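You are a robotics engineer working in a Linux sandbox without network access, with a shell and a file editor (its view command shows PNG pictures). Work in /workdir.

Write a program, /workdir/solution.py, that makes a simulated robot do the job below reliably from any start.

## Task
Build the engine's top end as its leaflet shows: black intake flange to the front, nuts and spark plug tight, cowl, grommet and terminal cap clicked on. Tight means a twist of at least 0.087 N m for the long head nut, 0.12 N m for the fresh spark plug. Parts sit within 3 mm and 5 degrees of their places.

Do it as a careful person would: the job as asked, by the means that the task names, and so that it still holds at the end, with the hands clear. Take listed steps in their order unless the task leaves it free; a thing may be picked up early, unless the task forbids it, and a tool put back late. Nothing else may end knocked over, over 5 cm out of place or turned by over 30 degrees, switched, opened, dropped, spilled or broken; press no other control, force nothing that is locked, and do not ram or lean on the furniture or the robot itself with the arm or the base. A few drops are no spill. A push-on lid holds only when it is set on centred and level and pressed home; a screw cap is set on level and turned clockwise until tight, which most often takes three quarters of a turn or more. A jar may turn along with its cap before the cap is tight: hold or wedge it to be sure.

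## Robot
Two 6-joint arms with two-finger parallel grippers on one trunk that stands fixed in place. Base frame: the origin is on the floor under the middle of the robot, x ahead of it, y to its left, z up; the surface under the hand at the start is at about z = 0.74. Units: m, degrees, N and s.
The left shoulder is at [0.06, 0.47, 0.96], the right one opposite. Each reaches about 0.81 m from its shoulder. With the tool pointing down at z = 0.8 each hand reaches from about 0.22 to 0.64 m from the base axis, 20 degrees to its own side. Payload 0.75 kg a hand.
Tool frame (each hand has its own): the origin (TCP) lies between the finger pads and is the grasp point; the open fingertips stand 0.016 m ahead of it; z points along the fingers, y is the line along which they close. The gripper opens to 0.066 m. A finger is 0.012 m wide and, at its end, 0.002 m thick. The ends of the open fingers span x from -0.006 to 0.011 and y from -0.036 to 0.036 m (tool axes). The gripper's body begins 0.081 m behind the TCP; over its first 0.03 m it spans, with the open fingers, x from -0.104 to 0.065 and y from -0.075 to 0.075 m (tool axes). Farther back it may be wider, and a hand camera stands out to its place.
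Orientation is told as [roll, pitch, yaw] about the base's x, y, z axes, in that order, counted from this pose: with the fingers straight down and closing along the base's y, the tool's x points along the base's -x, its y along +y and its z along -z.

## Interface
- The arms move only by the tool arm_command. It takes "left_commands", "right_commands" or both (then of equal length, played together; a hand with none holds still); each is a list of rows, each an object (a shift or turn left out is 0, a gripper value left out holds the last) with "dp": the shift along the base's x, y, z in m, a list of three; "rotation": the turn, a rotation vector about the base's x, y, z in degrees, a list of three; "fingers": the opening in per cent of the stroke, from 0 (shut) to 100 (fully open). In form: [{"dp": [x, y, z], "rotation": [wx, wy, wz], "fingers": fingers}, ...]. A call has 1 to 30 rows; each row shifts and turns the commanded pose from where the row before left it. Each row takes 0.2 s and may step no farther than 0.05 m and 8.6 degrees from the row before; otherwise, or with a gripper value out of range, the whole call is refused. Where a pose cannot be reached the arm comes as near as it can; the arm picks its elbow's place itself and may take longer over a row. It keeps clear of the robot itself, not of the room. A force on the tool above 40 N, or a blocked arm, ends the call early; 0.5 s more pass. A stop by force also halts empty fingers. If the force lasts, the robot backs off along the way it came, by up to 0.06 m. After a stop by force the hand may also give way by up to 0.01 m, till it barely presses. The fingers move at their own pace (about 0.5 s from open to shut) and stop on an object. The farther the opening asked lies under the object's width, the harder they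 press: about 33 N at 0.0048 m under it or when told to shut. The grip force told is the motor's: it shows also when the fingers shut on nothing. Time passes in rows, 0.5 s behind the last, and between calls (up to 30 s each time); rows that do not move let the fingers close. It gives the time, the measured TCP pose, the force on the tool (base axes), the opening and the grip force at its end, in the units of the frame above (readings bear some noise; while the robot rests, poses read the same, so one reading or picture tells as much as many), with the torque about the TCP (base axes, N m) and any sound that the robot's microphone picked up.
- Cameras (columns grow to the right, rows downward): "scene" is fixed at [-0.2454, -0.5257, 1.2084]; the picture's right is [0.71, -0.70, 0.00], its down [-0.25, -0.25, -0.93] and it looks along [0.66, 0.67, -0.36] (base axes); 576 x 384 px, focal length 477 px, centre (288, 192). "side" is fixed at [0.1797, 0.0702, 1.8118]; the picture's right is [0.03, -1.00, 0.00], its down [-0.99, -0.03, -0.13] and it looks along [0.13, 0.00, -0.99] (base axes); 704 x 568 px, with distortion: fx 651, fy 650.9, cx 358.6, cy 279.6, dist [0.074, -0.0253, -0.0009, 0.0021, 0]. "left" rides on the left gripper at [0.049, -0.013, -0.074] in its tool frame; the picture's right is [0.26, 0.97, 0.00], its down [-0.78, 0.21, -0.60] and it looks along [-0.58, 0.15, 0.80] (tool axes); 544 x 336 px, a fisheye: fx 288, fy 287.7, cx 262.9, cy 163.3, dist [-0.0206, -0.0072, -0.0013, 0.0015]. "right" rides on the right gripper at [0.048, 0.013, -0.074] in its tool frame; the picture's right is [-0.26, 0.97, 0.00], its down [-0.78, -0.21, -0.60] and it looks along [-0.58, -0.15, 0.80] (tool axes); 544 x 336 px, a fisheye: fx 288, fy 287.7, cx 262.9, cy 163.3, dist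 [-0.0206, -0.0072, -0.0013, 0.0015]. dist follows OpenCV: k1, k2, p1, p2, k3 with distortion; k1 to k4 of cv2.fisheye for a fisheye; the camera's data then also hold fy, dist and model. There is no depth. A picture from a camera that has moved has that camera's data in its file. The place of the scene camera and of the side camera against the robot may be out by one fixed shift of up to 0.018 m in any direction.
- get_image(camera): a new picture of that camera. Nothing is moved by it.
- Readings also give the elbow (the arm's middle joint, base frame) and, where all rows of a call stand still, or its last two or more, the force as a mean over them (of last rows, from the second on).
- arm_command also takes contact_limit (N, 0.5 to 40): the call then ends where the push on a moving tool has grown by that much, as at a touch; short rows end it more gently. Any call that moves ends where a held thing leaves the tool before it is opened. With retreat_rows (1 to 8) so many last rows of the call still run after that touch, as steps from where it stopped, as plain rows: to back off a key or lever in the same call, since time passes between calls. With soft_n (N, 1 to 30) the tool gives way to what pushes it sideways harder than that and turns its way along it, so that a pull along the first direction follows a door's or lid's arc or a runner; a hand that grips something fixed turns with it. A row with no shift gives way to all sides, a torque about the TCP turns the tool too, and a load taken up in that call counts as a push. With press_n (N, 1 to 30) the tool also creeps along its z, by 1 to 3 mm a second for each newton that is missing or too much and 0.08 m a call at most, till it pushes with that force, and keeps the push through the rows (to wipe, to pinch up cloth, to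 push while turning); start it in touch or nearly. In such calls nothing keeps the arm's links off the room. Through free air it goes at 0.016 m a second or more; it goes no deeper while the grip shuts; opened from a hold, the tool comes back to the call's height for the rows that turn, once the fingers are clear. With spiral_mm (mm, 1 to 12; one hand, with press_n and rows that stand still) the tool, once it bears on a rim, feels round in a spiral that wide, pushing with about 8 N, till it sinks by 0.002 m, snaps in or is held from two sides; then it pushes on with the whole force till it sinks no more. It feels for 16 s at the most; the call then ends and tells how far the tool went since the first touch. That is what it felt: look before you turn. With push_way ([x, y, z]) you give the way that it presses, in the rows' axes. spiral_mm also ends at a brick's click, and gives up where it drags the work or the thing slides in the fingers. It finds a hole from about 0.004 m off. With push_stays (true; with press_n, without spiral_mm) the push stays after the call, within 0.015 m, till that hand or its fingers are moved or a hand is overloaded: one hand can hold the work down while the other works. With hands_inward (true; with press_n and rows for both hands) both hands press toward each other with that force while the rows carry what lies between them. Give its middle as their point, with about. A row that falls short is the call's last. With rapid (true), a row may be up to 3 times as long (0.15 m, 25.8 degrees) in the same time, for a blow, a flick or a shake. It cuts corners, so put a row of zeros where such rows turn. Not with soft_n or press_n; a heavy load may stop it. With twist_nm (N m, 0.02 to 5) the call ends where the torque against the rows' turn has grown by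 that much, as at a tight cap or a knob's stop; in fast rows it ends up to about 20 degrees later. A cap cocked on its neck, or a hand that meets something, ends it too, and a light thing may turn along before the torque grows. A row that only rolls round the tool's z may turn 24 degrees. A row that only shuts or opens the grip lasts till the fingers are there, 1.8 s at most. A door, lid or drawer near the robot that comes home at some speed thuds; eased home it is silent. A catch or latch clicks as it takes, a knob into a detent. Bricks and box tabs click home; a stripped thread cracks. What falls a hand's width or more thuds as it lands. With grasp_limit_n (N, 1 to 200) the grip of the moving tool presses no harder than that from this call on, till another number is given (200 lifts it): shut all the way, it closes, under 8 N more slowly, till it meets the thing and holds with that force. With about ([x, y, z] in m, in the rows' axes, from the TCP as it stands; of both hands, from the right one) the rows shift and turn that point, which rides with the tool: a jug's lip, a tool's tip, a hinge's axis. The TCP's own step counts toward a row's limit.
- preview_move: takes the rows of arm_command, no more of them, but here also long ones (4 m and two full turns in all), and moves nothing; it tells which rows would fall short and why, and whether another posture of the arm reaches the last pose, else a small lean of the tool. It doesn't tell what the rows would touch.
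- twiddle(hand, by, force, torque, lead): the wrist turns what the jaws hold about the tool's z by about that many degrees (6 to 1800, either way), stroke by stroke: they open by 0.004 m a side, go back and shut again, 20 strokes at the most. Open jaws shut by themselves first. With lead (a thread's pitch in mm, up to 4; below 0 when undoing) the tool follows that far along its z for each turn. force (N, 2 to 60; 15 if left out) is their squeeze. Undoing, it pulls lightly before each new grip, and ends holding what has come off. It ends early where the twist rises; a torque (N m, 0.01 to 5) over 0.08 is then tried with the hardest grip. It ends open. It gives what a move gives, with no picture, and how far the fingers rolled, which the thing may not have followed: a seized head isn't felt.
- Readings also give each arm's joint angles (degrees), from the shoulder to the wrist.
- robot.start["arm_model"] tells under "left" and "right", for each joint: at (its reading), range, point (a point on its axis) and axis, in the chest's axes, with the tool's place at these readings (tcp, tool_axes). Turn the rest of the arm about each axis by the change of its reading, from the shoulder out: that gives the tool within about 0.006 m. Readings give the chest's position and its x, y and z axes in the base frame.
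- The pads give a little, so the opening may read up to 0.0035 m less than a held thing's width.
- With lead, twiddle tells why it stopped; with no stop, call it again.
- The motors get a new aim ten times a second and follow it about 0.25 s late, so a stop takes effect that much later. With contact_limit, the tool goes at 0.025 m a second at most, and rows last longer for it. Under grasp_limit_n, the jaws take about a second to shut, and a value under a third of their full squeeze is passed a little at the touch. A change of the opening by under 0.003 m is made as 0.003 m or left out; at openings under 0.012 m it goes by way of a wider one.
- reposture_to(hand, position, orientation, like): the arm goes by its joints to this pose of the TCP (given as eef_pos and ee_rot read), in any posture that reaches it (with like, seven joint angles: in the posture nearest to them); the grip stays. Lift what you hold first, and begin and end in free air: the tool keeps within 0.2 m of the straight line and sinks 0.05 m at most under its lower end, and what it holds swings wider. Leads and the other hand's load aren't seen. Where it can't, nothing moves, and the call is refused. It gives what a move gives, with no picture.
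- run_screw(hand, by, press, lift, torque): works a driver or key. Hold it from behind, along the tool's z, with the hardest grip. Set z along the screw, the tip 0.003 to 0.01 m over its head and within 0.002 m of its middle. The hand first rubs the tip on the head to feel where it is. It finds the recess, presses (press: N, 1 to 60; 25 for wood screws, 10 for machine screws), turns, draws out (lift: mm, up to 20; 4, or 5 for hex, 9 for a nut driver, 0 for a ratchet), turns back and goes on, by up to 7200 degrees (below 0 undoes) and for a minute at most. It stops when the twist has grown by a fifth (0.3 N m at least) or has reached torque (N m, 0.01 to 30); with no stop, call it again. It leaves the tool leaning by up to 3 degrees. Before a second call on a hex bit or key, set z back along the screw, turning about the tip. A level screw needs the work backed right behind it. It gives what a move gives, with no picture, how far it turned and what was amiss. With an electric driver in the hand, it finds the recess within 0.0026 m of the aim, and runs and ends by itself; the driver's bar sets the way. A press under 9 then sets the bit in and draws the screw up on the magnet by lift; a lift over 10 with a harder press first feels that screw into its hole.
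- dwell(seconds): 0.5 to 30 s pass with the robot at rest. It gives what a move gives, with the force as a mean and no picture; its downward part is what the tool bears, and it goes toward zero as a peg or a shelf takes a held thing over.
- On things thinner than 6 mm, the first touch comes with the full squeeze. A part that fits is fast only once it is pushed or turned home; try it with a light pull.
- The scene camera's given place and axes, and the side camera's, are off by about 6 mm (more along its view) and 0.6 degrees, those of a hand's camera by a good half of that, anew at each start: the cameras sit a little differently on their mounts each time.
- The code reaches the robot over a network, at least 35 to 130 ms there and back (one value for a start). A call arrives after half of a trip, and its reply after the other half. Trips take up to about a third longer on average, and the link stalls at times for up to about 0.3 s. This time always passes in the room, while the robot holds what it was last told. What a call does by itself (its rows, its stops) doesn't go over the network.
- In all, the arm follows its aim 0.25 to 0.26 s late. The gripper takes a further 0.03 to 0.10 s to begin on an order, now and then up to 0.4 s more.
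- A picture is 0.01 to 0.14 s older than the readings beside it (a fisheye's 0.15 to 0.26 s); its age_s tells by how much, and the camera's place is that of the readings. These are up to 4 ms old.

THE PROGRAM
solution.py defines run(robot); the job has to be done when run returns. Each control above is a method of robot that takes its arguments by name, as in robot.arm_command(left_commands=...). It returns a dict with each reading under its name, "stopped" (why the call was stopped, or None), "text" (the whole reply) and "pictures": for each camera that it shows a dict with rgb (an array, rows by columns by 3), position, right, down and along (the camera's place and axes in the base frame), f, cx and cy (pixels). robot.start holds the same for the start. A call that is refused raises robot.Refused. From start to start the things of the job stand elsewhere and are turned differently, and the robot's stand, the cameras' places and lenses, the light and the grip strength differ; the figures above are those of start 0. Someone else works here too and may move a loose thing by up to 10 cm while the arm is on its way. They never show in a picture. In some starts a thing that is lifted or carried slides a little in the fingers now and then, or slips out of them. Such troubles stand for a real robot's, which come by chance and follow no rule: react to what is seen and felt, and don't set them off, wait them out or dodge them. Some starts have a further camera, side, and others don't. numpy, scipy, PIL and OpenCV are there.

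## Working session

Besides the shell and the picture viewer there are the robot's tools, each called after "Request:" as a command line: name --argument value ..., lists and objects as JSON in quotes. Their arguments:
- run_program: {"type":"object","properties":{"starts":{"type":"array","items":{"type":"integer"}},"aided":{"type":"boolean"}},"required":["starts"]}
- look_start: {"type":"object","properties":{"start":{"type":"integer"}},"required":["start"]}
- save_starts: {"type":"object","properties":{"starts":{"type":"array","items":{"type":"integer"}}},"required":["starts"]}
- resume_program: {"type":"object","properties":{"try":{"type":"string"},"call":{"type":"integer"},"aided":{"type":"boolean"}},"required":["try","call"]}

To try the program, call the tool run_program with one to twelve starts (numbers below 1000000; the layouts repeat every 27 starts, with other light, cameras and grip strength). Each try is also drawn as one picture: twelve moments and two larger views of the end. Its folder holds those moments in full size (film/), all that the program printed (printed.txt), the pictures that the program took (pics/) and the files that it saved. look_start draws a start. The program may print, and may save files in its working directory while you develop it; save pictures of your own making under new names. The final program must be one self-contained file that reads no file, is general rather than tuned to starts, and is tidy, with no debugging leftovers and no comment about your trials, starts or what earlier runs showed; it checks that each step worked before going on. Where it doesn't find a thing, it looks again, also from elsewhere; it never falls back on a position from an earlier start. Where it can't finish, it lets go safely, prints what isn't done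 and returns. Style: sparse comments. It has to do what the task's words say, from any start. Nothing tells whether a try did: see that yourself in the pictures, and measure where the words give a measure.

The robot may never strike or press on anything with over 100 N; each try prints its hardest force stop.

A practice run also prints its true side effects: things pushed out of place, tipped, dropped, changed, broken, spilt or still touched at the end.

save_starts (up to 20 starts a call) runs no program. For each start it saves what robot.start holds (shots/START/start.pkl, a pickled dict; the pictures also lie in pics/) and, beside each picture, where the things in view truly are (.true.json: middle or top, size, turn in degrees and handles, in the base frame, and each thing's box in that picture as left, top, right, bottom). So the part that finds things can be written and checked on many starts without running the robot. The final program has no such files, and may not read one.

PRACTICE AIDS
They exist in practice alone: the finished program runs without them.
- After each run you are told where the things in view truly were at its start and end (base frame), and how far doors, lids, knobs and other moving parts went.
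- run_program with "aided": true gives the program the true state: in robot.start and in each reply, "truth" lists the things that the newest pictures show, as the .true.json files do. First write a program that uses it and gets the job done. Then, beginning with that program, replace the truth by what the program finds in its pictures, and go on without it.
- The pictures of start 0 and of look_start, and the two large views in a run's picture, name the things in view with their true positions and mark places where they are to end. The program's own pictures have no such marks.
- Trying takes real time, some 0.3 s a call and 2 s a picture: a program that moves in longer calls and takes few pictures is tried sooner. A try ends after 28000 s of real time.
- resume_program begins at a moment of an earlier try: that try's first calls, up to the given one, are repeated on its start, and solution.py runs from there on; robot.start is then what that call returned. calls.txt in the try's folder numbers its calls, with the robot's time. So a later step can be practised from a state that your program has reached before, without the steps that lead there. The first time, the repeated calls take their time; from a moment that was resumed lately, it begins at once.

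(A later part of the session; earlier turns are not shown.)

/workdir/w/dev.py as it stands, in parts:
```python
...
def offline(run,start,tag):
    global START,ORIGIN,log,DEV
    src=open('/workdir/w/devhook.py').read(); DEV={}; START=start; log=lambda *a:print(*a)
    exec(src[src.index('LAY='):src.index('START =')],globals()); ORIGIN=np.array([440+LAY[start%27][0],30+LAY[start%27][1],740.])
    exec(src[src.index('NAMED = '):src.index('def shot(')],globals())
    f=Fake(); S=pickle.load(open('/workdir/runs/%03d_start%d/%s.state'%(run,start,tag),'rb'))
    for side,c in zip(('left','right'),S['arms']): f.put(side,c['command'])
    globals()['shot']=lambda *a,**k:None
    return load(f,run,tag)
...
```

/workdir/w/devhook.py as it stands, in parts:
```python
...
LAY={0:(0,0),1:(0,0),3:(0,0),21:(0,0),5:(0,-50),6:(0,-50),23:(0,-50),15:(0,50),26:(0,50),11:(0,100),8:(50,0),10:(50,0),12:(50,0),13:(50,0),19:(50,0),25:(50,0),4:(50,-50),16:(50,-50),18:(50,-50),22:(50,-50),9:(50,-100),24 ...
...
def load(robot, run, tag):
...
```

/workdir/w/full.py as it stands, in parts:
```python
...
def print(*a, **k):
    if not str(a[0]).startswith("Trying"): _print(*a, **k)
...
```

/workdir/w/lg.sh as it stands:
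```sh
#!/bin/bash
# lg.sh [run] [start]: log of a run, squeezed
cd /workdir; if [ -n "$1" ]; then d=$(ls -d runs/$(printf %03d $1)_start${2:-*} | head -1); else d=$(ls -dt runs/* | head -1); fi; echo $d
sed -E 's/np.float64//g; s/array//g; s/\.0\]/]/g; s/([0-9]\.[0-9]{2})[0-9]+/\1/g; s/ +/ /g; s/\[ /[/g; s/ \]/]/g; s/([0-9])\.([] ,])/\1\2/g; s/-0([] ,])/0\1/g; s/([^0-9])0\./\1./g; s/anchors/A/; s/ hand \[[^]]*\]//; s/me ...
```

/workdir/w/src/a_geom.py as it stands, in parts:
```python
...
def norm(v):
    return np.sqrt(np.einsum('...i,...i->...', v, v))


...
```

```bash
cd /workdir; cat w/full.py w/lab.py w/b58.py w/devhook.py; cat w/lr.sh w/wa.sh
```

```text
RESUME = os.path.exists('/workdir/w/resume.txt') and open('/workdir/w/resume.txt').read().split()
_print = print
def print(*a, **k):
    if not str(a[0]).startswith("Trying"): _print(*a, **k)
class Late(BaseException): pass
_deliver, _secure = Job.deliver, Job.secure
def deliver(self, seat):
    if time.time() - DEV['t0'] > LIMIT: raise Late()
    log('=== deliver', self.seats.index(seat), seat.kind.name, 't=%.0f' % self.rig.reply['time_s'], 'real %.0f' % (time.time() - DEV['t0']))
    save(self.bench, 'c%d' % DEV['calls'], self.seats); return _deliver(self, seat)
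def secure(self, seat):
    if seat.lead or seat.kind in PRESS_GAP: save(self.bench, 'c%d' % DEV['calls'], self.seats)
    return _secure(self, seat)
Job.deliver, Job.secure = deliver, secure
SKIP, SPECIAL, LIMIT, TRIES = (), None, 9000, 6
def run(robot):
    try:
        if RESUME and robot.start['time_s'] > 1:
            job = Job.__new__(Job); job.bench = load(robot, int(RESUME[0]), RESUME[1]); job.rig, job.seats = job.bench.rig, job.bench.seats
        else:
            job = Job(robot); job.get_ready()
        Job.TRIES = TRIES
        try:
            if SPECIAL: SPECIAL(job)
            for i, seat in enumerate(job.seats if not SPECIAL else ()):
                try:
                    if not seat.done and i not in SKIP: job.mount(seat)
                except Trouble as trouble:
                    log('STOPPED', trouble)
                    if seat.kind not in (WASHER, NUT, GROMMET, BASE_GASKET, COPPER_GASKET, COWL): break
        except Late: log('LATE')
        job.stand_clear()
        print('done', sum(s.done for s in job.seats), 't=%.0f' % job.rig.reply['time_s'], 'real %.0f' % (time.time() - DEV['t0']), 'cpu %.0f' % time.process_time())
    except Exception:
        log(traceback.format_exc()); print(traceback.format_exc()[-700:])


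def secure(self, seat): return True
Job.secure = secure
DROP = {}
_sweep = sweep
def sweep(arm, path):
    plan = arm.held and DROP.get(arm.held.kind)
    if plan:
        P = (arm.calibration.hand(np.array(path)) @ arm.held.local)[:, :3, 3]; r = plan[0]
        near = np.flatnonzero(norm(P[:, :2]) < r) if r > 1 else [int(r * len(path))]
        if len(near):
            plan.pop(0); k = near[0]; log('DROP', arm.held.kind.name, P[k].round()); arm.bias, arm.drift = np.zeros(6), np.eye(4)
            arm.follow(list(path[:k + 1]) + [arm.gap + 12] + list(path[k + 1:k + 2])); arm.slipped = True
            raise Trouble('the part was dropped on purpose')
    _sweep(arm, path)
def upset(job, seat, slant, spins, near=None):
    bench, kind = job.bench, seat.kind; part = bench.find(kind)[0]; pl = Planner(bench, part, seat); best = []
    log('=== upset', kind.name, slant, spins)
    spots = {tuple(s[0, :2, 3].round()) for s in Planner(bench, Part(COWL, part.pose), seat).stages()}
    for arm in job.rig.arms:
        start = pl.at_rest(arm)
        for spot in spots:
            poses = shift(*spot) @ np.array([kind.slanted(yaw, slant, spin) for yaw in range(START % 30, 360, 30) for spin in spins])
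            c = pl.at_stage(arm, poses, kind.tools, kind.widths) + start.min(0) + 40 * np.random.RandomState(START).rand(len(poses), 1) + (0 if near is None else norm(np.subtract(spot, near)))
            i, way = np.unravel_index(c.argmin(), c.shape); best.append((c.min(), arm, way, poses[i]))
    c, arm, way, goal = min(best, key=lambda b: b[0]); log('upset cost', c, goal[:3, 3].round())
    views = bench.examine(arm, part); twin = kind.twins[pl.at_rest(arm)[:, way].argmin()]
    if kind is BARREL and not getattr(part, 'again', 0): part.again = 1; return upset(job, seat, slant, spins)
    pick(bench, arm, part, way, twin, views); set_down(bench, arm, goal, look=False)
    return arm, part
def attempt(job, i, *upsetting):
    seat = job.seats[i]
    try:
        if upsetting: job.bench.forget(upset(job, seat, *upsetting)[1], True)
    except Trouble as trouble: log('TROUBLE upset', trouble)
    try: job.mount(seat); return True
    except Trouble as trouble:
        log('STOPPED', trouble)
        try: job.free_hands(seat)
        except Trouble: pass
_searches = Bench.searches
def searches(self, kind):
    for s in _searches(self, kind):
        save(self, 's%d' % DEV['calls']); log('search', len(s[0]), s[1:], np.mean(s[0], 0).round()); yield s
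        if s[2]: break
Bench.searches = searches


LIMIT = 2250; TRIES = 5
def copper_lab(job, order):
    bench, seat = job.bench, job.seats[2]; kind = seat.kind
    arm, part = upset(job, seat, 0, (0,), (-40, 200)); arm = job.rig.left
    V = [(54, 0, 1.6, 0), (9.4, 0, 3, 0), (54, 0, 3, 8), (9.4, 0, 1.6, 8), (9.4, 12, 3, 0), (9.4, 0, 9.4, 0), (54, 12, 0.8, 8), (9.4, 6, 1.2, 0), (54, 0, 54, 0), (54, 26, 3, 8)]
    for width, tilt, squeeze, press in [V[i] for i in order]:
        if time.time() - DEV['t0'] > LIMIT: break
        try:
            part = bench.find(kind)[0]; views = bench.examine(arm, part); relief = bench.relief(); pl = Planner(bench, part, seat)
            tools = np.array([turn('z', a) @ shift(y=s * 22.3 * (width < 20)) @ tool_pose((-3.7 * (tilt == 0), 0, 0.4), 0, tilt) @ shift(*-TIP - [4.7, 0, 0]) for a in range(0, 360, 90) for s in (1, -1)])
            grasp = tools[effort(arm, part.pose @ tools, np.full(8, width), 40, pl.clear, pl.clear).argmin()]
            travel(arm, arm.reach(shift(z=30) @ part.pose @ grasp), relief)
            view = arm.look(); fit(part, views + [view], [], spread(2, 1.5)); part.settle(); arm.trust(view); T = part.pose @ grasp
            arm.fingers(width + 5.5); arm.steer(shift(z=11) @ T); touch_down(arm, T)
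            if press: arm.shove(TIP, [0, 0, -press])
            f = arm.reading('force'); d = offset(arm.hand, T)
            arm.fingers(width - squeeze, 200); g = [arm.gap, float(arm.reading('grip_force'))]; shot([arm.look()], [], part)
            try: lift(arm, 12)
            except Trouble: pass
            arm.rig.call('dwell', seconds=1.0); shot([arm.look()], [], part)
            log('PINCH', width, tilt, squeeze, press, 'F', f.round(), d.round(1), np.round(g, 1), '-> gap %.1f' % arm.gap, arm.reading('grip_force'), true_of('copper'))
            arm.fingers(width + 9); lift(arm, 30)
        except Trouble as trouble: log('TROUBLE', trouble)
def SPECIAL(job):
    k = {324: 0, 325: 1, 334: 2, 338: 3, 327: 4, 328: 5, 336: 6, 342: 7, 344: 8, 330: 9, 343: 10, 346: 11}[START]
    if k < 4:
        if attempt(job, 1, 90, ((0,), (90, 270), (180,), (0,))[k]):
            if attempt(job, 3, (112, 90, 112, 90)[k], (0, 90, 180, 270)):
                attempt(job, 13, 90, ((0, 180), (90, 270))[k % 2])
                attempt(job, 14, (112, 112, 90, 112)[k], (0, 180))
    elif k < 9:
        attempt(job, 1); attempt(job, 3)
        for j, i in enumerate(np.roll([4, 9, 12, 6, 11, 15], k)):
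            DROP[job.seats[i].kind] = [(38, 60, 48, 75, 42)[(j + 2 * k) % 5]]
            if i == 15: job.seats[15].gates = [(200, 190)]
            attempt(job, i)
    else:
        if k == 11:
            DROP[BASE_GASKET] = [0.1, 0.25, 0.6]; attempt(job, 0)
        copper_lab(job, np.roll(np.arange(8), 3 * k).tolist() + [9, 8])


# ================================================================ DEV
import pickle, time, sys, os, traceback
np.set_printoptions(precision=2, suppress=True, linewidth=200)
DEV = dict(calls=0, n=0, views=[], t0=time.time())
_call, _look = Rig.call, Arm.look
LOG = open('log.txt', 'w')
def log(*a): print('[%d|%d]' % (DEV['calls'], DEV['n']), *a, flush=True, file=LOG)
def call(self, name, **k):
    r = _call(self, name, **k); DEV['calls'] += 1
    if name != 'get_image' and (r.get('stopped') or 'short' in r.get('text', '')):
        log('STOP', name, r.get('stopped'), [l[:300] for l in r['text'].split('\n') if 'short' in l or 'note' in l.lower()])
    if name == 'get_image': DEV['pic'] = list(r['pictures'].values())[0]; DEV['truth'] = r.get('truth')
    return r
def look(self):
    v = _look(self); v.n = DEV['n']
    p = {k: x for k, x in DEV['pic'].items() if k != 'rgb'}
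    cv2.imwrite('v%04d.png' % v.n, v.rgb[:, :, ::-1])
    extra = DEV['snap']() if 'snap' in DEV else {}
    pickle.dump(dict(pic=p, side=self.side, q=v.q, hand=v.hand.local, mount=self.mount, gap=v.gap, truth=DEV['truth'], call=DEV['calls'],
                     other=self.rig.other(self).hand, other_gap=self.rig.other(self).gap, **extra), open('v%04d.pkl' % v.n, 'wb'))
    DEV['n'] += 1
    return v
Rig.call, Arm.look = call, look

LAY={0:(0,0),1:(0,0),3:(0,0),21:(0,0),5:(0,-50),6:(0,-50),23:(0,-50),15:(0,50),26:(0,50),11:(0,100),8:(50,0),10:(50,0),12:(50,0),13:(50,0),19:(50,0),25:(50,0),4:(50,-50),16:(50,-50),18:(50,-50),22:(50,-50),9:(50,-100),24:(50,100),20:(100,0),2:(100,-50),7:(100,-100),14:(100,50),17:(150,0)}
START = int(os.getcwd().split('start')[-1].split('_')[0])
ORIGIN = np.array([440 + LAY[START % 27][0], 30 + LAY[START % 27][1], 740.])
def shots():
    sys.path.insert(0, '/workdir/w'); c = os.getcwd(); os.chdir('/workdir'); import tr; T = tr.truth(START % 27); os.chdir(c)
    return [(t['name'], np.array(t['centre']) * 1e3 - ORIGIN, t['yaw'], t.get('tilt', 0), np.array(t['size']) * 1e3) for t in T]

NAMED = dict(base=BASE_GASKET, barrel=BARREL, copper=COPPER_GASKET, head=HEAD, washer=WASHER, nut=NUT, plug=PLUG, cowl=COWL, grommet=GROMMET, cap=CAP)
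def kind_of(n): return NAMED.get(n.split()[0] if 'gasket' in n else n.split()[-1])
def error_of(part):
    c = [(np.array(t['centre']) * 1e3 - ORIGIN, t) for t in DEV.get('truth') or [] if kind_of(t['name']) is part.kind]
    if not c: return 'unseen'
    p, t = min(c, key=lambda c: norm(c[0] - part.middle)); mid = carry(part.pose, [-3 * (part.kind is BARREL), 0, part.kind.height / 2])
    return 'TRUE%s err%s yaw %.0f tilt %s' % (p.round(), (mid - p).round(1), wrapped(heading(part.pose[:, 0]) - t['yaw'] - 90, part.kind.period or 1), t.get('tilt', 0))
def save(bench, tag, seats=()):
    S = dict(calls=DEV['calls'], n=DEV['n'], arms=[dict(shoulder=a.calibration.shoulder, values=a.calibration.values, sights=a.calibration.sights, mount=a.mount, command=a.command, bias=a.bias, drift=a.drift, held_gap=a.held_gap) for a in bench.rig.arms],
             parts=[(p.kind.name, p.local, p.mounted, p.parent and p.parent.side) for p in bench.things], unknown=bench.unknown, seats=[(s.done, s.part and bench.things.index(s.part)) for s in seats], staged=[p.staged for p in bench.things], last_seen={k.name: v for k, v in bench.last_seen.items()})
    pickle.dump(S, open('%s.state' % tag, 'wb'))
def load(robot, run, tag):
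    S = pickle.load(open('/workdir/runs/%03d_start%d/%s.state' % (run, START, tag), 'rb')); rig = Rig.__new__(Rig)
    rig.robot, rig.reply, rig.still, rig.clicks = robot, dict(robot.start), False, 0; rig.arms = []
    for side, c in zip(('left', 'right'), S['arms']):
        s = 1 if side == 'left' else -1
        a = Arm.__new__(Arm); a.rig, a.side, a.shoulder = rig, side, shift(60, s * 470, 960); a.parked = joints_for(inverse(a.shoulder) @ tool_pose((330, s * 370, 1040), -s * 20, 3))
        a.calibration = Calibration(c['shoulder']); a.calibration.values = c['values']; a.calibration.sights = c['sights']
        a.slipped = False; a.mount, a.command, a.bias, a.drift, a.held, a.held_gap = c['mount'], c['command'], np.zeros(6), c['drift'], None, c.get('held_gap', 0); rig.arms.append(a)
    rig.left, rig.right = rig.arms; DEV['calls'] = S['calls']; b = Bench(rig)
    for n, T, m, h in S['parts']:
        p = Part([k for k in KINDS if k.name == n][0], T); p.mounted = m; b.things.append(p)
        if h: p.parent = getattr(rig, h); p.parent.held = p
    if 'unknown' in S: b.unknown = S['unknown']; b.unseen[:] = False; b.floor = clutter_heights(b.unknown, rig.left.base[0, 3] + 116); DEV['n'] = S['n']
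    b.seats = seats()
    for p, f in zip(b.things, S.get('staged', ())): p.staged = f
    b.last_seen = {k: S['last_seen'][k.name] for k in KINDS if k.name in S.get('last_seen', {})}
    for s, (done, i) in zip(b.seats, S.get('seats', ())): s.done, s.part = done, None if i is None else b.things[i]
    return b
def shot(views, bodies, part, tag='o'):
    ims = []
    for v in views:
        c = v.project(part.middle); R = int((part.kind.radius * 1.25 + part.kind.height * .3 + 16) * 288 / norm(part.middle - v.eye)); s = 200 / R
        A = np.array([[-s, 0, 200 + s * c[0]], [0, -s, 200 + s * c[1]]]); a = cv2.warpAffine(np.ascontiguousarray(v.rgb[:, :, ::-1]), A, (400, 400), flags=cv2.INTER_CUBIC); a = ((a / 255.) ** .75 * 255).astype(np.uint8)
        for b in bodies:
            e = v.outline(b, bodies)
            if len(e):
                P, uv, n, _ = v.across(b.pose, e); d, t = v.find_edges(uv, n, 1.5)
                for p, k in zip(uv, (t > .15) & (abs(d) < .8)): cv2.circle(a, tuple(int(x) for x in (A @ np.r_[p, 1]) * 16), 14, ((0, 255, 0) if b is part else (255, 200, 0)) if k else (255, 0, 255), -1, cv2.LINE_AA, 4)
        cv2.putText(a, str(v.n), (4, 16), 0, .55, (0, 255, 255), 2); cv2.imwrite('%s%04d.jpg' % (tag, v.n), a)
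def true_of(name):
    return [(np.round(np.array(t['centre']) * 1e3 - ORIGIN), t['yaw'], t.get('tilt')) for t in DEV['truth'] or [] if name in t['name']]
_call2 = Rig.call
def call2(self, name, **k):
    r = _call2(self, name, **k)
    if r.get('sound') or 'sound' in r.get('text', '').lower() or 'heard' in r.get('text', '').lower(): log('SOUND', {k: v for k, v in r.items() if 'sound' in k}, [l for l in r['text'].split('\n') if 'sound' in l.lower() or 'heard' in l.lower()])
    return r
Rig.call = call2
TRACE = []
_call3 = Rig.call
def call3(self, name, **k):
    r = _call3(self, name, **k)
    if name != 'get_image' and hasattr(self, 'arms'):
        side = 'left' if 'left_commands' in k or k.get('hand') == 'left' else 'right'; a = getattr(self, side); rows = k.get(side + '_commands', [])
        e = dict(call=DEV['calls'], name=name, side=side, before=a.command.copy(), q=a.q, rows=rows, t=r['time_s'], force=a.reading('force'), torque=a.reading('torque'), gap=a.gap, stopped=r.get('stopped'), opts={x: y for x, y in k.items() if 'commands' not in x}, hand=a.hand, joints=r[side + '_joint angles'])
        with open('trace.pkl', 'ab') as f: pickle.dump(e, f)
    return r
Rig.call = call3
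#!/bin/bash
# lr.sh run start from to : log lines by call number
/workdir/w/lg.sh $1 $2 | awk -F'[[|]' -v a=$3 -v b=$4 'NR>1 && $2>=a && $2<=b' | grep -v "last look\|\] found" | awk '!(/ plan /&&p==substr($0,index($0," plan "))){print} / plan /{p=substr($0,index($0," plan "))}' | cut -c1-${5:-170}
#!/bin/bash
# wa.sh run start [kind] : one line per attempt
/workdir/w/lg.sh $1 $2 | awk -v K="${3:-washer}" '/=== deliver/{on=index($0,K)>0} on' | grep -E "=== deliver|\] plan|\] gap|TROUBLE|examine|set down|check|at grasp" | awk '!(/ plan /&&p==substr($0,index($0," way "))){print} / plan /{p=substr($0,index($0," way "))} /===/{p=""}' | sed -E 's/^\[([0-9]+)\|([0-9]+)\] === deliver ([0-9]+) .*/\n#\3@\1|\2/; s/^\[[0-9|]+\] //; s/examine [a-z ]+(right|left) \[\(\(([.0-9]+)\), \(\[[^]]*\]\), ([0-9]+)\)\]/ex \2 l\3/; s/plan [a-z ]+(right|left) cost/\1/; s/ direct [0-9inf]+//; s/ w [0-9.]+ end [0-9]+//; s/ for [0-9.]+ force//; s/TROUBLE the [a-z]+ /!/; s/set down.*/SET/; s/check [a-z ]+ ([.0-9]+) .*/SEAT \1/; s/at grasp (\[[^]]*\]).*/\1/; s/ from the fingers//; s/ the washer//; s/ lean 0//' | awk '{ if ($1 ~ /^#/) printf "\n%s ", $0; else if (NF) printf "%s; ", $0 }' | cut -c1-${4:-260}; echo
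```

```bash
cd /workdir; cat w/src/f_room.py w/src/g_find.py
```

```text
# ---------------------------------------------------------------- keeping clear

def skin(solids, pitch):
    """Points spread over the faces of four-sided solids."""
    points = []
    for solid in solids:
        low, high = solid.corners[:4], solid.corners[4:]
        for t in np.linspace(0, 1, int(norm(high - low).max() / pitch) + 2):
            ring = low + t * (high - low)
            for a, b in zip(ring, np.roll(ring, -1, 0)):
                points.append(np.linspace(a, b, int(norm(b - a) / pitch) + 1, endpoint=False))
    return np.concatenate(points)


PALM_SOLIDS = [*[Solid(s * np.array([(38, 0), (24, 75), (-24, 75), (-38, 0)]), -108, -80, show='') for s in (1, -1)],
               Solid(rectangle(34, 50, x=49), -108, -80, show=''), Solid(rectangle(70, 56, x=-70), -150, -88, show=''),
               Solid(rectangle(70, 70), -230, -108, show='')]
PALM = skin(PALM_SOLIDS, 18)
BALLS = np.array([(0, 0, -5, 38), (0, 35, -55, 38), (0, -35, -55, 38), (0, 45, -105, 45), (0, -45, -105, 45),
                  (-72, 0, -115, 45), (45, 0, -92, 38), (0, 0, -165, 48)], float)


@lru_cache
def finger_skin(gap, pitch):
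    return skin(finger_solids(gap), pitch)


def finger_ridges(gap):
    """Points along the long edges of the fingers' ends."""
    return np.concatenate([np.linspace(s.corners[4:], s.corners[:4], 40)[:11].reshape(-1, 3) for s in finger_solids(gap)[::2]])


def hand_shape(gap):
    return Shape(*finger_solids(gap, 's'), *PALM_SOLIDS)


def forearm(arm, Q):
    elbow, wrist, _ = (arm.base @ T for T in links(Q))
    t = np.linspace(0, 1, 9)[:, None]
    return elbow[..., None, :3, 3] * t + wrist[..., None, :3, 3] * (1 - t)


def balls(arm, Q):
    return np.concatenate([carry(arm.calibration.hand(Q), BALLS[:, :3]), forearm(arm, Q)], -2), np.r_[BALLS[:, 3], [45] * 9]


def apart(arm, Q, other, q=None):
    """Room between this arm, at each of the readings Q, and the other."""
    (here, r), (there, s) = balls(arm, Q), balls(other, other.q if q is None else q)
    return (norm(here[..., None, :] - there) - r[:, None] - s).min((-1, -2))


def widened(image, radius):
    pitch = radius // 4
    steps = square_grid(radius - pitch)
    disc = (norm(steps) < radius - pitch + 0.3) & ((steps % max(pitch, 1) == 0) | (np.abs(steps) == radius - pitch)).all(-1)
    return cv2.dilate(cv2.dilate(image, np.ones((2 * pitch + 1,) * 2, np.uint8)), disc.astype(np.uint8))


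class Relief:
    """The height of everything on the table on a 1 mm grid, and how deep the robot would reach into it."""
    CORNER, SIZE = np.array([-400, -480]), (840, 1120)

    def __init__(self, bodies, floor):
        self.heights = floor.copy()
        for body in bodies:
            for solid in body.shape.solids:
                corners, T = carry(body.pose, solid.corners), body.pose @ solid.place
                cells = np.clip(corners[:, :2] - self.CORNER, 0, np.array(self.SIZE) - 2)
                (x0, y0), (x1, y1) = cells.min(0).astype(int), cells.max(0).astype(int) + 2
                mask = np.zeros((x1 - x0, y1 - y0), np.uint8)
                cv2.fillConvexPoly(mask, cv2.convexHull(np.round(cells - [x0, y0]).astype(np.int32)[:, ::-1].copy()), 1)
                if lean(T) < 10 and solid.holes and solid.holes[0][2] > 10:
                    cv2.circle(mask, tuple(np.round(T[:2, 3] - self.CORNER - [x0, y0]).astype(int)[::-1].tolist()), int(solid.holes[0][2]), 0, -1)
                patch = self.heights[x0:x1, y0:y1]
                patch[mask > 0] = np.maximum(patch[mask > 0], corners[:, 2].max())
        self.maps = {0: self.heights}

    def depth(self, points, margin):
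        if margin not in self.maps:
            self.maps[margin] = widened(self.heights, margin)
        i, j = (np.clip((points[..., k] - (self.CORNER[k] - 0.5)).astype(np.int32), 0, self.SIZE[k] - 1) for k in (0, 1))
        return np.maximum((self.maps[margin].take(i * self.SIZE[1] + j) - points[..., 2]).max(-1), 0)

    def arm_depth(self, arm, Q, margin=0):
        palm = carry(arm.calibration.hand(Q), PALM) - [0, 0, 4 + margin]
        return np.maximum(self.depth(palm, 10 + margin), self.depth(forearm(arm, Q) - [0, 0, 40 + margin], 36))

    def reach_depth(self, arm, Q, margin):
        """The same for the whole arm with its fingers and its load."""
        points = finger_skin(round(arm.gap), 9)
        if arm.held:
            points = np.r_[points, carry(arm.held.local, arm.held.shape.corners[::2])]
        fingers = carry(arm.calibration.hand(Q), points) - [0, 0, margin]
        return np.maximum(self.depth(fingers, 4 + margin), self.arm_depth(arm, Q, margin))


def arc(start, goal, pace=1.0):
    """Joint readings from start to goal, evenly by the joints and a row apart."""
    poses = links(np.linspace(start, goal, 9))[2]
    d = offset(poses[1:], poses[:-1])
    count = max(norm(d[:, :3]).sum() / 6.5, norm(d[:, 3:]).sum() / 28, np.abs(goal - start).max() / 8) / pace
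    return np.linspace(start, goal, int(count + 0.999) + 1)[1:]


def sweep(arm, path):
    """A long move through free air."""
    arm.bias, arm.drift = np.zeros(6), np.eye(4)
    if not arm.follow(path):
        raise Trouble(f'the {arm.side} arm was stopped on its way')
    arm.move(path[-1])


def raised(q, height):
    """Joint readings with the hand that much higher, drawn in where the arm would have to stretch."""
    T = shift(z=height) @ links(q)[2]
    wrist = T[:3, 3] - HAND * T[:3, 2]
    T[:2, 3] -= unit(wrist[:2]) * max(0, norm(wrist[:2]) - np.sqrt(max(590 ** 2 - wrist[2] ** 2, 0)))
    up = joints_for(T)
    return np.clip(np.where(np.abs(up - q) < 60, up, q), JOINT_LOW + 3, JOINT_HIGH - 3) if height else q


def route(arm, goal, relief):
    """Way points to the goal by the joints, and how near the way comes to anything."""
    start, best = arm.q, None
    for first, last in sorted(np.ndindex(5, 5), key=sum):
        stops = [start, raised(start, 55 * first), raised(goal, 55 * last), goal]
        Q = np.concatenate([[start]] + [arc(a, b, 0.5) for a, b in zip(stops, stops[1:])])
        gap = apart(arm, Q, arm.rig.other(arm))
        risk = np.maximum(relief.reach_depth(arm, Q, 1), -gap)
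        cost = 30 * risk.sum() + relief.reach_depth(arm, Q, 14).sum() + np.maximum(25 - gap, 0).sum() + 0.5 * len(Q)
        if best is None or cost < best[0]:
            best = cost, stops, risk[3:-2].max(initial=0)
        if cost <= 0.5 * len(Q):
            break
    return best[1:]


def travel(arm, goal, relief, make_way=True):
    """Goes to these joint readings clear of all things. The other arm makes way if it has to and holds nothing."""
    stops, risk = route(arm, goal, relief)
    other = arm.rig.other(arm)
    if risk > 6 and make_way and not (other.held or other.is_parked):
        travel(other, other.parked, relief, False)
        stops, risk = route(arm, goal, relief)
    if risk > 6:
        raise Trouble(f'the {arm.side} arm has no free way')
    sweep(arm, [q for a, b in zip(stops, stops[1:]) for q in arc(a, b, 0.7 if arm.held else 1.0)] or [goal])


# ---------------------------------------------------------------- finding things

CELL = 2
GROUND = np.stack(np.meshgrid(*[np.arange(c, c + n, CELL) for c, n in zip(Relief.CORNER, Relief.SIZE)], indexing='ij'), -1)


def cell(point):
    return tuple(np.clip(np.round((point[:2] - Relief.CORNER) / CELL).astype(int), 0, np.array(GROUND.shape[:2]) - 1))


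def footprints(views):
    """The cells of the table that the views show, and those of them where something stands."""
    seen, bare = np.zeros((2,) + GROUND.shape[:2])
    for view in views:
        near = norm(GROUND - view.eye[:2]) < 330
        points = np.c_[GROUND[near], np.full(near.sum(), 3)]
        uv, weight = view.project(points), norm(points - view.eye) ** -2.0
        seen[near] += weight * view.shows(uv)
        bare[near] += weight * view.at(view.bare, uv)
    return seen > 0, (seen > 0) & (bare <= 0.35 * seen)


def covered(bodies, margin=0):
    mask = np.zeros(GROUND.shape[:2], np.uint8)
    for body in bodies:
        for solid in body.shape.solids:
            cells = (carry(body.pose, solid.corners)[:, :2] - Relief.CORNER) / CELL
            cv2.fillConvexPoly(mask, cv2.convexHull(np.round(cells[:, ::-1]).astype(np.int32)), 1)
    return widened(mask, margin // CELL) > 0


def nearest_views(views, point, count, blockers=()):
    around = point + np.r_[np.eye(3), -np.eye(3)] * 4
    views = (view for view in sorted(views, key=lambda view: norm(view.eye - point)) if view.shows(view.project(around)).all())
    return list(islice((view for view in views if not any(hidden(body, around[2:3], view.eye).any() for body in blockers)), count))


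def neighbours(bodies, point, reach=130):
    return [body for body in bodies if norm(body.pose[:2, 3] - point[:2]) < reach]


def play(kind):
    return min(7 + kind.radius / 5, 14)


def box_grid(step, *reaches):
    return np.stack(np.meshgrid(*[square_grid(reach, step)[0, :, 1] for reach in reaches], indexing='ij'), -1)


def slid(part, views, blockers, grid, lenient=0.0, far=1e6):
    """Shifts a part to the point of this grid where its edges match the views best, and not too far. Gives that match."""
    total, count, axes = np.zeros(grid.shape[:3]), 10, (part.pose @ inverse(part.local))[:3, :3]
    for view in views:
        edges = view.outline(part, blockers)
        if len(edges) > 8:
            here, *moved = view.project(part.middle + np.r_[np.zeros((1, 3)), axes.T])
            scores = view.matches(part.pose, edges, grid @ (moved - here))
            total += len(edges) * (scores + lenient * (maximum_filter(scores, 3) - scores))
            count += len(edges)
    best = (total / count - norm(grid) / far).argmax()
    part.local = shift(*grid.reshape(-1, 3)[best]) @ part.local
    return total.flat[best] / count


def search(part, views, blockers, guesses, grid, loose):
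    """Finds a part near one of these poses, the nearer to the first the likelier. Gives the share of its edges that show."""
    pairs, reaches = [(view, part) for view in views], (7, 5, 4, 3, 2, 2) * (part.kind is not WASHER) + (1.5, 1.5)
    far = 3.6 * max(part.kind.radius, part.kind.height) if part.parent else 150

    def doubt():
        return norm(offset(part.local, guesses[0]) / spread(300, far))

    def fitted(guess):
        part.local = guess
        support = share(refine(pairs, {part: (guess, loose)}, blockers, reaches)[0])
        return support - doubt(), support, part.local

    def moved(guess):
        part.local = guess
        return slid(part, views, blockers, grid, far=1.5 * far) - doubt() / 1.5, part.local
    fits = [fitted(guesses[0])]
    if part.parent is None or fits[0][0] < part.kind.sure + 0.2:
        fits += [fitted(pose) for _, pose in sorted(map(moved, guesses), key=lambda m: -m[0])[:5]]
    _, support, part.local = max(fits, key=lambda f: f[0] - (part.parent is not None and not between_pads(part.shape, f[2], views[0].gap)))
    return support


def fit(part, views, blockers, loose, reach=0, anchors=()):
    """Fits a resting part to the views. Gives the share of its edges that they confirm."""
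    free = {view.hand: (view.hand.local, spread(0.12, 0.5)) for view in views}
    free[part] = part.local, loose
    pairs = dict.fromkeys((view, body) for view in views for body in [part, *anchors])
    support, _ = refine(pairs, free, blockers, (9, 7, 6, 5)[4 - reach:] + (4, 3, 2, 1.5, 1.5))
    return share({pair: value for pair, value in support.items() if pair[1] is part})


def has_its_colour(part, views):
    """Whether the middling colour just inside a part's edges is that of its kind."""
    tints = [np.zeros((1, 3))]
    for view in views:
        edges = view.outline(part)
        P = carry(part.pose, edges[:, :3])
        side = unit(np.cross(P - view.eye, edges[:, 3:] @ part.pose[:3, :3].T))
        P = np.r_[P + 1.5 * side, P - 1.5 * side]
        tints.append(view.at(view.tints, view.project(P[hidden(part, P + 60 * unit(P - view.eye), view.eye)])))
    wanted = part.kind.tint
    return (np.abs(np.median(np.concatenate(tints), 0) - wanted) < [0.7, 0.15, 0.12] + [0, 0.3, 0.45] * np.abs(wanted)).all()


def mark_evidence(part, views, blockers):
    """Above 0 where the views show a part's mark on the side where its frame has it."""
    place, reverse, weights, level = MARKS[part.kind]
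    total = 0.0
    for side, T in (1, part.pose @ place), (-1, part.pose @ reverse @ place):
        spot = carry(T, [(x, y, 0) for x, y in circle(2, count=4)])
        for view in views:
            facing, uv = unit(view.eye - T[:3, 3]) @ T[:3, 2], view.project(spot)
            if facing > 0.3 and view.shows(uv).all() and not any(hidden(b, spot, view.eye).any() for b in blockers if b is not part):
                total += side * facing * np.clip(view.at(view.tints, uv).mean(0) @ weights - level, -0.3, 0.6)
    return total


def placements(kind, rests, ground):
    """Every place where a thing of this kind could rest on these cells, roughly."""
    half = int(max(kind.radius, kind.height) / CELL) + 2
    i, j = cell(np.zeros(2))
    for rest in rests:
        outline = covered([Part(kind, rest)])[i - half:i + half + 1, j - half:j + half + 1].astype(np.float32)
        cover = cv2.filter2D(ground.astype(np.float32), -1, outline / outline.sum(), borderType=cv2.BORDER_CONSTANT)
        points, cover = GROUND[cover > 0.5], cv2.GaussianBlur(cover, (0, 0), 2)[cover > 0.5]
        while len(points):
            point = points[cover.argmax()]
            yield shift(*point) @ rest
            others = np.abs(points - point).max(1) > 1.3 * play(kind)
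            others &= (cover > min(cover.max() - 0.1, 0.62 if kind.lies else 1)) | (norm(points - point) > 0.8 * half * CELL)
            points, cover = points[others], cover[others]


def rests_on(part, relief):
    """Whether a small part would lie on what is under it, neither sunk into it nor in the air."""
    points = carry(part.pose, part.shape.corners * [0.6, 0.6, 1])
    return part.kind.radius > 15 or relief.depth(points, 0) < 2.5 and relief.depth(points - [0, 0, 4 + part.kind.height / 8], 0) > 0


def draped(kind, poses, relief):
    """These poses let down onto the relief, each leaning as far as that brings its middle lower. Those that would topple are left out."""
    leans, points = LEANS[::1 if kind.radius > 15 else 5], kind.shape.edges[::len(kind.shape.edges) // 90 + 1, :3]
    for T in poses:
        middle = shift(*carry(T, [0, 0, kind.height / 2]))
        leaning = middle @ leans @ inverse(middle) @ T
        rises = relief.depth(carry(leaning, points) - [0, 0, 50], 0) - 50
        if lean(leans[rises.argmin()]) < 22.5:
            yield shift(z=rises.min()) @ leaning[rises.argmin()]


def detect(kind, poses, views, bodies, allowed, count=1):
    """The best things of this kind that the views show near these poses, each with the share of its edges that show."""
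    parts, grid = [Part(kind, pose) for pose in poses], box_grid(play(kind) / 11.01, play(kind), play(kind), 0)

    def views_of(part, looks):
        return nearest_views(views, part.middle, looks, neighbours(bodies, np.zeros(2), 10) * bool(norm(part.middle[:2]) < 110))

    def match(part, looks):
        return slid(part, views_of(part, looks), neighbours(bodies, part.middle, 90) * (kind is RAILS), grid, 0.5)
    if len(parts) > 300 * count:
        parts = sorted(parts, key=lambda part: -match(Part(kind, part.pose), 1))[:150 * count]
    fitted, hands = [], [view.hand.local for view in views]
    for part in sorted(parts, key=lambda part: -match(part, 3))[:100 * count]:
        if len(fitted) < 6 + 5 * count and sum(norm(part.middle - other.middle) < 8 for _, other in fitted) < 5 and allowed(part):
            seen_by = views_of(part, 4)
            loose = spread([6, 6, 5] if kind.height < 3 else [1.5, 1.5, 5], [3, 3, 0.6])
            fitted.append((fit(part, seen_by, neighbours(bodies, part.middle), loose) if seen_by else 0, part))
            for view, hand in zip(views, hands):
                view.hand.local = hand
    best = []
    for support, part in sorted(fitted, key=lambda f: -f[0]):
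        if support > part.sure and allowed(part) and all(norm((part.middle - other.middle)[:2]) > 1.5 * kind.radius for _, other in best):
            best.append((support, part))
    return best[:count]


def opened(mask, radius):
    disc = cv2.getStructuringElement(cv2.MORPH_ELLIPSE, (2 * (radius // CELL) + 1,) * 2)
    return cv2.morphologyEx(mask.astype(np.uint8), cv2.MORPH_OPEN, disc) > 0


def without_shadows(taken, known):
    """The taken cells but for the known ones and the scraps that hang on to these."""
    labels = cv2.connectedComponents(opened(taken & ~known, 4).astype(np.uint8))[1]
    scraps = np.unique(labels[widened(known.astype(np.uint8), 2) > 0])
    scraps = scraps[(scraps > 0) & (np.bincount(labels.ravel())[scraps] < 300)]
    return taken & ~known & ~np.isin(labels, scraps)


def behind_the_rim(taken):
    x, y = np.moveaxis(GROUND, -1, 0)
    rim = (taken[:, np.abs(y[0]) < 300].mean(1) > 0.8) & (x[:, 0] < -180)
    return x > x[rim, 0].max(initial=-999)


def on_table(taken):
    """The cells that belong neither to the table's surroundings nor to a leaflet."""
    vast = cv2.morphologyEx(taken.astype(np.uint8), cv2.MORPH_OPEN, np.ones((41, 61), np.uint8))
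    return (widened(vast, 7) == 0) & behind_the_rim(taken)


def clutter_heights(unknown, body_front):
    """Heights to keep above, for cells that hold unknown things: wider things count as higher, and leaflets lean back."""
    x = GROUND[..., 0]
    things = (opened(unknown, 4) & behind_the_rim(unknown)).astype(np.uint8)
    heights = np.where(things, np.minimum(8 + 2.3 * CELL * cv2.distanceTransform(things, cv2.DIST_L2, 3), 60), -0.5)
    walls = cv2.morphologyEx(things * (x > 100), cv2.MORPH_CLOSE, np.ones((1, 41), np.uint8))
    walls = np.maximum.accumulate(cv2.morphologyEx(walls, cv2.MORPH_OPEN, np.ones((11, 61), np.uint8)), 0)
    heights = np.where(walls, np.clip(2.3 * CELL * np.cumsum(walls, 0), heights, 280), heights)
    heights[x < body_front] = 98
    return np.kron(heights, np.ones((CELL, CELL))).astype(np.float32)
```

```bash
cd /workdir; w/lg.sh 58 330 | grep -n -E "STOP|PINCH|TROUBLE|upset" | cut -c1-260 | head -40; echo; w/lg.sh 58 343 | grep -E "STOP|PINCH|TROUBLE" | cut -c1-260 | head -20; echo;  w/lg.sh 58 346 | grep -E "STOP|PINCH|TROUBLE" | cut -c1-260 | head -20
```

```text
15:[204|49] === upset copper gasket 0 (0,)
16:[204|49] upset cost 50.51 [-24 196 0]
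29:[277|56] STOP reposture_to stopped (left hand): the held thing left the tool; the commanded pose is now the Md one []
30:[279|57] PINCH 9.4 0 9.4 0 F [-4 3 5] [-.1 -.2 .1 .7 .6 0] [9 32.7] -> gap .0 25.2 [(([-21, 195, 1]), -180.0, 0)]
33:[304|60] STOP arm_command stopped in row 2 (left hand): the held thing left the tool; the commanded pose is now the Md one []
34:[307|61] STOP reposture_to stopped (left hand): the force on the tool passed its limit at 47 N (the readings are from after the stop); the commanded pose is now the Md one []
35:[309|62] PINCH 54 12 .8 8 F [-2 2 16] [.1 .1 -.2 .3 -.9 0] [52.8 30.8] -> gap 53.1 .0 [(([-17, 167, 1]), 170.0, 0)]
37:[322|64] TROUBLE the copper gasket is no longer where it was
43:[365|72] STOP reposture_to stopped (left hand): the held thing left the tool; the commanded pose is now the Md one []
44:[367|73] PINCH 54 0 1.6 0 F [-5 4 4] [0 -.2 -.1 .8 .3 .1] [53.4 6.4] -> gap 51.5 .0 [(([-18, 167, 1]), 170.0, 0)]
51:[409|78] PINCH 9.4 0 3 0 F [-4 5 6] [0 -.2 .1 .9 .5 1.1] [5.4 .1] -> gap 5.4 .2 [(([-16, 165, 1]), 169.0, 0)]
54:[440|82] STOP reposture_to stopped (left hand): the force on the tool passed its limit at 40 N (the readings are from after the stop); the commanded pose is now the Md one []
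55:[442|83] PINCH 54 0 3 8 F [-3 3 16] [.1 0 -.1 1.1 .5 -.1] [53.4 12.7] -> gap 49.6 .0 [(([-17, 165, 1]), 169.0, 0)]
58:[470|87] STOP reposture_to stopped (left hand): the held thing left the tool; the commanded pose is now the Md one []
59:[472|88] PINCH 9.4 0 1.6 8 F [-1 0 16] [.1 -.2 .2 1.1 .1 -.3] [9.3 18.3] -> gap 7.4 .1 [(([-14, 164, 1]), 170.0, 0)]
62:[504|92] STOP reposture_to stopped (left hand): the held thing left the tool; the commanded pose is now the Md one []
63:[506|93] PINCH 9.4 12 3 0 F [-4 2 4] [-.1 -.1 -.3 -.4 -.9 .2] [8.6 12.5] -> gap 5.4 .0 [(([-13, 165, 1]), 170.0, 0)]
66:[536|97] STOP reposture_to stopped (left hand): the held thing left the tool; the commanded pose is now the Md one []
67:[538|98] PINCH 54 26 3 8 F [2 -3 19] [-.2 -.4 0 .9 .1 .2] [53.4 11.6] -> gap 49.6 .0 [(([-13, 167, 1]), 170.0, 0)]
71:[568|102] STOP reposture_to stopped (left hand): the force on the tool passed its limit at 66 N (the readings are from after the stop); the commanded pose is now the Md one []
72:[570|103] PINCH 54 0 54 0 F [-5 4 5] [-.2 0 .3 1.2 -.1 -.2] [52.8 33.2] -> gap .0 26.1 [(([-10, 146, 1]), 166.0, 0)]

[256|52] STOP reposture_to stopped (left hand): the held thing left the tool; the commanded pose is now the Md one []
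[258|53] PINCH 54 0 3 8 F [-4 5 17] [.1 0 .1 1.1 -.1 -.4] [53.2 10.7] -> gap 49.4 .0 [(([-48, 133, 1]), -17.0, 0)]
[301|58] PINCH 9.4 0 1.6 8 F [0 -1 16] [.1 -.4 .1 1.9 .3 .5] [8 1.5] -> gap 7.6 .0 [(([-46, 131, 1]), -18.0, 0)]
[331|62] STOP reposture_to stopped (left hand): the held thing left the tool; the commanded pose is now the Md one []
[333|63] PINCH 9.4 12 3 0 F [-6 4 6] [.2 -.1 -.4 .2 -1 -.3] [8.7 11.3] -> gap 5.3 .0 [(([-46, 130, 1]), -18.0, 0)]
[360|67] STOP reposture_to stopped (left hand): the held thing left the tool; the commanded pose is now the Md one []
[362|68] PINCH 9.4 0 9.4 0 F [-5 4 3] [0 .1 0 .7 .6 -.1] [9.1 28.3] -> gap .0 22.7 [(([-54, 126, 1]), -38.0, 0)]
[392|73] PINCH 54 12 .8 8 F [-1 2 17] [0 -.1 .2 .7 .2 -.4] [54 2] -> gap 54.0 2.4 [(([-56, 124, 12]), -38.0, 0)]
[419|77] STOP reposture_to stopped (left hand): the held thing left the tool; the commanded pose is now the Md one []
[421|78] PINCH 9.4 6 1.2 0 F [-4 4 4] [-.1 0 .1 .1 .2 -.8] [9.1 4.6] -> gap 7.2 .1 [(([-55, 124, 1]), -38.0, 0)]
[454|83] PINCH 54 0 1.6 0 F [-6 5 6] [0 -.1 .1 1.1 0 -.4] [53.6 3.9] -> gap 53.6 3.8 [(([-55, 124, 12]), -38.0, 0)]
[480|87] STOP reposture_to stopped (left hand): the held thing left the tool; the commanded pose is now the Md one []
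[482|88] PINCH 9.4 0 3 0 F [-4 5 5] [0 0 .1 .5 .5 0] [9.1 17] -> gap 6.1 .1 [(([-55, 123, 1]), -38.0, 0)]
[515|92] STOP reposture_to stopped (left hand): the held thing left the tool; the commanded pose is now the Md one []
[517|93] PINCH 54 26 3 8 F [-6 5 19] [-.1 .1 .5 1.4 -.1 .1] [53.2 10.5] -> gap 49.4 .0 [(([-55, 122, 1]), -37.0, 0)]
[552|97] STOP reposture_to stopped (left hand): the held thing left the tool; the commanded pose is now the Md one []
[554|98] PINCH 54 0 54 0 F [-5 4 4] [-.1 -.1 .1 .7 .7 -.2] [52.8 27.8] -> gap .0 15.5 [(([-55, 122, 1]), -38.0, 0)]

[218|48] TROUBLE the part was dropped on purpose
[265|55] TROUBLE the part was dropped on purpose
[318|62] TROUBLE the part was dropped on purpose
[520|93] PINCH 9.4 6 1.2 0 F [-5 2 3] [0 -.1 .2 1 .5 -.4] [9.2 .1] -> gap 9.2 .1 [(([-14, 211, 1]), -75.0, 0)]
[561|97] STOP reposture_to stopped (left hand): the held thing left the tool; the commanded pose is now the Md one []
[563|98] PINCH 54 0 1.6 0 F [-5 3 5] [-.1 -.1 .2 1 .4 .4] [53.6 4.9] -> gap 52.0 .0 [(([-14, 211, 1]), -75.0, 0)]
[589|102] STOP reposture_to stopped (left hand): the held thing left the tool; the commanded pose is now the Md one []
[591|103] PINCH 9.4 0 3 0 F [-5 3 3] [-.1 -.1 .2 .9 .1 -.4] [9.3 14.4] -> gap 6.8 .0 [(([-14, 209, 1]), -75.0, 0)]
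[633|107] STOP reposture_to stopped (left hand): the held thing left the tool; the commanded pose is now the Md one []
[635|108] PINCH 54 0 3 8 F [0 2 17] [.1 -.1 0 1.1 1.3 0] [53.4 11.4] -> gap 49.5 .1 [(([-14, 209, 1]), -75.0, 0)]
[669|112] STOP reposture_to stopped (left hand): the held thing left the tool; the commanded pose is now the Md one []
[671|113] PINCH 9.4 0 1.6 8 F [-1 2 17] [0 -.1 .1 .7 .4 -.7] [9.2 16.4] -> gap 7.7 .0 [(([-15, 207, 1]), -76.0, 0)]
[698|117] STOP reposture_to stopped (left hand): the held thing left the tool; the commanded pose is now the Md one []
[700|118] PINCH 9.4 12 3 0 F [-6 4 5] [-.3 .1 .5 .6 .6 -.3] [8.6 11.8] -> gap 7.3 .0 [(([-15, 207, 1]), -76.0, 0)]
[729|122] STOP reposture_to stopped (left hand): the held thing left the tool; the commanded pose is now the Md one []
[731|123] PINCH 9.4 0 9.4 0 F [-5 4 4] [0 0 -.1 .7 .7 -.8] [8.9 30.9] -> gap .0 23.8 [(([3, 209, 1]), -78.0, 0)]
[744|125] TROUBLE the copper gasket is no longer where it was
[787|133] STOP reposture_to stopped (left hand): the held thing left the tool; the commanded pose is now the Md one []
[789|134] PINCH 54 26 3 8 F [-3 4 18] [-.1 0 .1 1.3 .1 .3] [53.4 11.7] -> gap 49.4 .1 [(([3, 209, 1]), -77.0, 0)]
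[820|138] STOP reposture_to stopped (left hand): the held thing left the tool; the commanded pose is now the Md one []
```

```bash
cd /workdir; w/lg.sh 58 327 | grep -E "===|STOP|DROP|TROUBLE|search|found|check" | cut -c1-210 | tail -62
```

```text
[188|45] found terminal cap [((.86), ([191, -179, 8]), 91)]
[188|45] found spark plug [((.67), ([-24, -150, 24]), 1)]
[188|45] found nut [((.61), ([-91, -212, 5]), 90), ((.6), ([-215, -171, 8]), 2), ((.58), ([-16, -208, 8]), 1), ((.54), ([-71, -170, 8]), 1)]
[188|45] found washer [((1.0), ([-156, -260, 7]), 1), ((1.0), ([-155, -291, 16]), 6), ((.95), ([-155, -159, 16]), 3), ((.79), ([-155, -203, 16]), 4)]
[188|45] === deliver 1 barrel t=233 real 549
[264|63] check barrel .74 [-.2 .3 -1.3] lean .2 TRUE[-3 0 106] err[-.1 .2 .1] yaw 0 tilt 0
[264|63] === deliver 3 head t=343 real 652
[326|76] check head .66 [0 0 -2.1] lean .2 yaw -179 TRUE[0 0 144] err[.1 0 -.1] tilt 0
[326|76] === deliver 12 spark plug t=410 real 732
[356|79] DROP spark plug [2 -68 144]
[357|79] TROUBLE the part was dropped on purpose
[361|79] === deliver 12 spark plug t=453 real 767
[361|79] search 4 (260, False) [4 -58]
[374|82] found spark plug [((.61), ([5, -131, 9]), 91)]
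[432|93] check spark plug .68 [.1 .2 2.4] lean .3 yaw 164 TRUE[0 0 177] err[.2 .1 .7] yaw -1 tilt 0
[432|93] === deliver 6 washer t=555 real 892
[459|96] DROP washer [-30 -24 228]
[461|96] TROUBLE the part was dropped on purpose
[479|98] check washer .20 [0 0 0] lean 1.2 yaw 17 TRUE[-143 -128 1] err[123 148 146.2] tilt 0
[479|98] TROUBLE the washer is not on its seat
[479|98] === deliver 6 washer t=633 real 964
[546|111] check washer .44 [-.8 .5 -.4] lean 1.9 yaw 1 TRUE[-20 20 145] err[-.8 .5 1.7] tilt 0
[546|111] === deliver 11 nut t=728 real 1075
[571|114] DROP nut [-2 -35 246]
[573|114] TROUBLE the part was dropped on purpose
[591|116] check nut .27 [-2.1 1.3 .5] lean .6 yaw 106 TRUE[-16 -208 8] err[33.8 189.4 148.5] yaw -12 tilt 0
[591|116] TROUBLE the nut is not on its seat
[591|116] === deliver 11 nut t=799 real 1139
[642|127] check nut .82 [.4 -.8 6.3] lean .1 yaw 45 TRUE[20 -20 162] err[.4 -.8 .3] tilt 0
[645|127] === deliver 15 terminal cap t=868 real 1233
[687|132] === deliver 15 terminal cap t=928 real 1298
[718|136] DROP terminal cap [8 -56 190]
[719|136] TROUBLE the part was dropped on purpose
[737|138] check terminal cap .17 [-1.5 -1.5 4.1] lean .9 yaw 20 TRUE[46 -312 9] err[-47.5 310.4 193.4] tilt 90
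[737|138] TROUBLE the terminal cap is not on its seat
[737|138] === deliver 15 terminal cap t=998 real 1361
[737|138] search 4 (260, False) [-1 -2]
[751|140] found terminal cap []
[751|140] found nut []
[751|140] found washer [((.99), ([-143, -128, 1]), 3)]
[751|140] search 18 (280, False) [-30 30]
[825|157] found terminal cap [((.8), ([45, -313, 8]), 90)]
[825|157] found nut [((.66), ([-81, -302, 5]), 90)]
[892|164] === deliver 15 terminal cap t=1221 real 1589
[958|179] check terminal cap .76 [0 .6 3.9] lean .5 yaw 1 TRUE[0 1 202] err[.2 -.1 .2] tilt 0
[958|179] === deliver 4 washer t=1301 real 1708
[985|182] TROUBLE the right arm has no free way
[996|182] === deliver 4 washer t=1382 real 1798
[1021|185] TROUBLE the right arm has no free way
[1032|185] === deliver 4 washer t=1455 real 1879
[1059|188] TROUBLE the right arm has no free way
[1072|188] === deliver 4 washer t=1533 real 1964
[1120|193] === deliver 4 washer t=1646 real 2096
[1147|196] TROUBLE the right arm has no free way
[1147|196] STOPPED the washer could not be fitted
[1158|196] === deliver 9 nut t=1718 real 2182
[1182|199] DROP nut [-52 -41 188]
[1184|199] TROUBLE the part was dropped on purpose
[1202|201] check nut .18 [-1.1 -.4 -.6] lean .7 yaw 88 TRUE[20 -20 162] err[-40.9 -.4 -6.7] yaw -17 tilt 0
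[1202|201] TROUBLE the nut is not on its seat
[1202|201] === deliver 9 nut t=1789 real 2241
[1274|214] check nut .66 [.1 -.3 6.6] lean .6 yaw 18 TRUE[-20 -20 162] err[.1 -.2 .5] tilt 0
```

```bash
cd /workdir; cat > w/th.py <<'E'
# th.py run start name : how a thing's truth changed over the pictures
import sys, glob, pickle, numpy as np
run, start, name = int(sys.argv[1]), int(sys.argv[2]), sys.argv[3]
src = open('/workdir/w/devhook.py').read(); exec(src[src.index('LAY='):src.index('START =')])
O = np.array([440 + LAY[start % 27][0], 30 + LAY[start % 27][1], 740.]); last = {}
for f in sorted(glob.glob('/workdir/runs/%03d_start%d/v*.pkl' % (run, start))):
    d = pickle.load(open(f, 'rb'))
    for t in d['truth'] or []:
        if name in t['name']:
            p = np.array(t['centre']) * 1e3 - O; k = t['name']
            if k not in last or np.linalg.norm(p - last[k]) > float(sys.argv[4] if len(sys.argv) > 4 else 3):
                print(f[-8:-4], d['call'], k, p.round(), t['yaw'], t.get('tilt')); last[k] = p
E
python w/th.py 58 327 cowl; ls runs/058_start327 | grep -v "^[vo][0-9]" | head -40
```

```text
0000 5 red cowl [   5. -278.   21.] -81.0 0
0000 5 cowl grommet [ 97. -93.   7.] -108.0 0
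0163 881 red cowl [  12. -277.   33.] -106.0 90
c1032.state
c1072.state
c1120.state
c1158.state
c1202.state
c188.state
c264.state
c326.state
c361.state
c432.state
c479.state
c546.state
c591.state
c645.state
c687.state
c737.state
c892.state
c958.state
c996.state
calls.txt
film
film.png
log.txt
pics
printed.txt
s361.state
s737.state
s751.state
solution.py
trace.pkl
```

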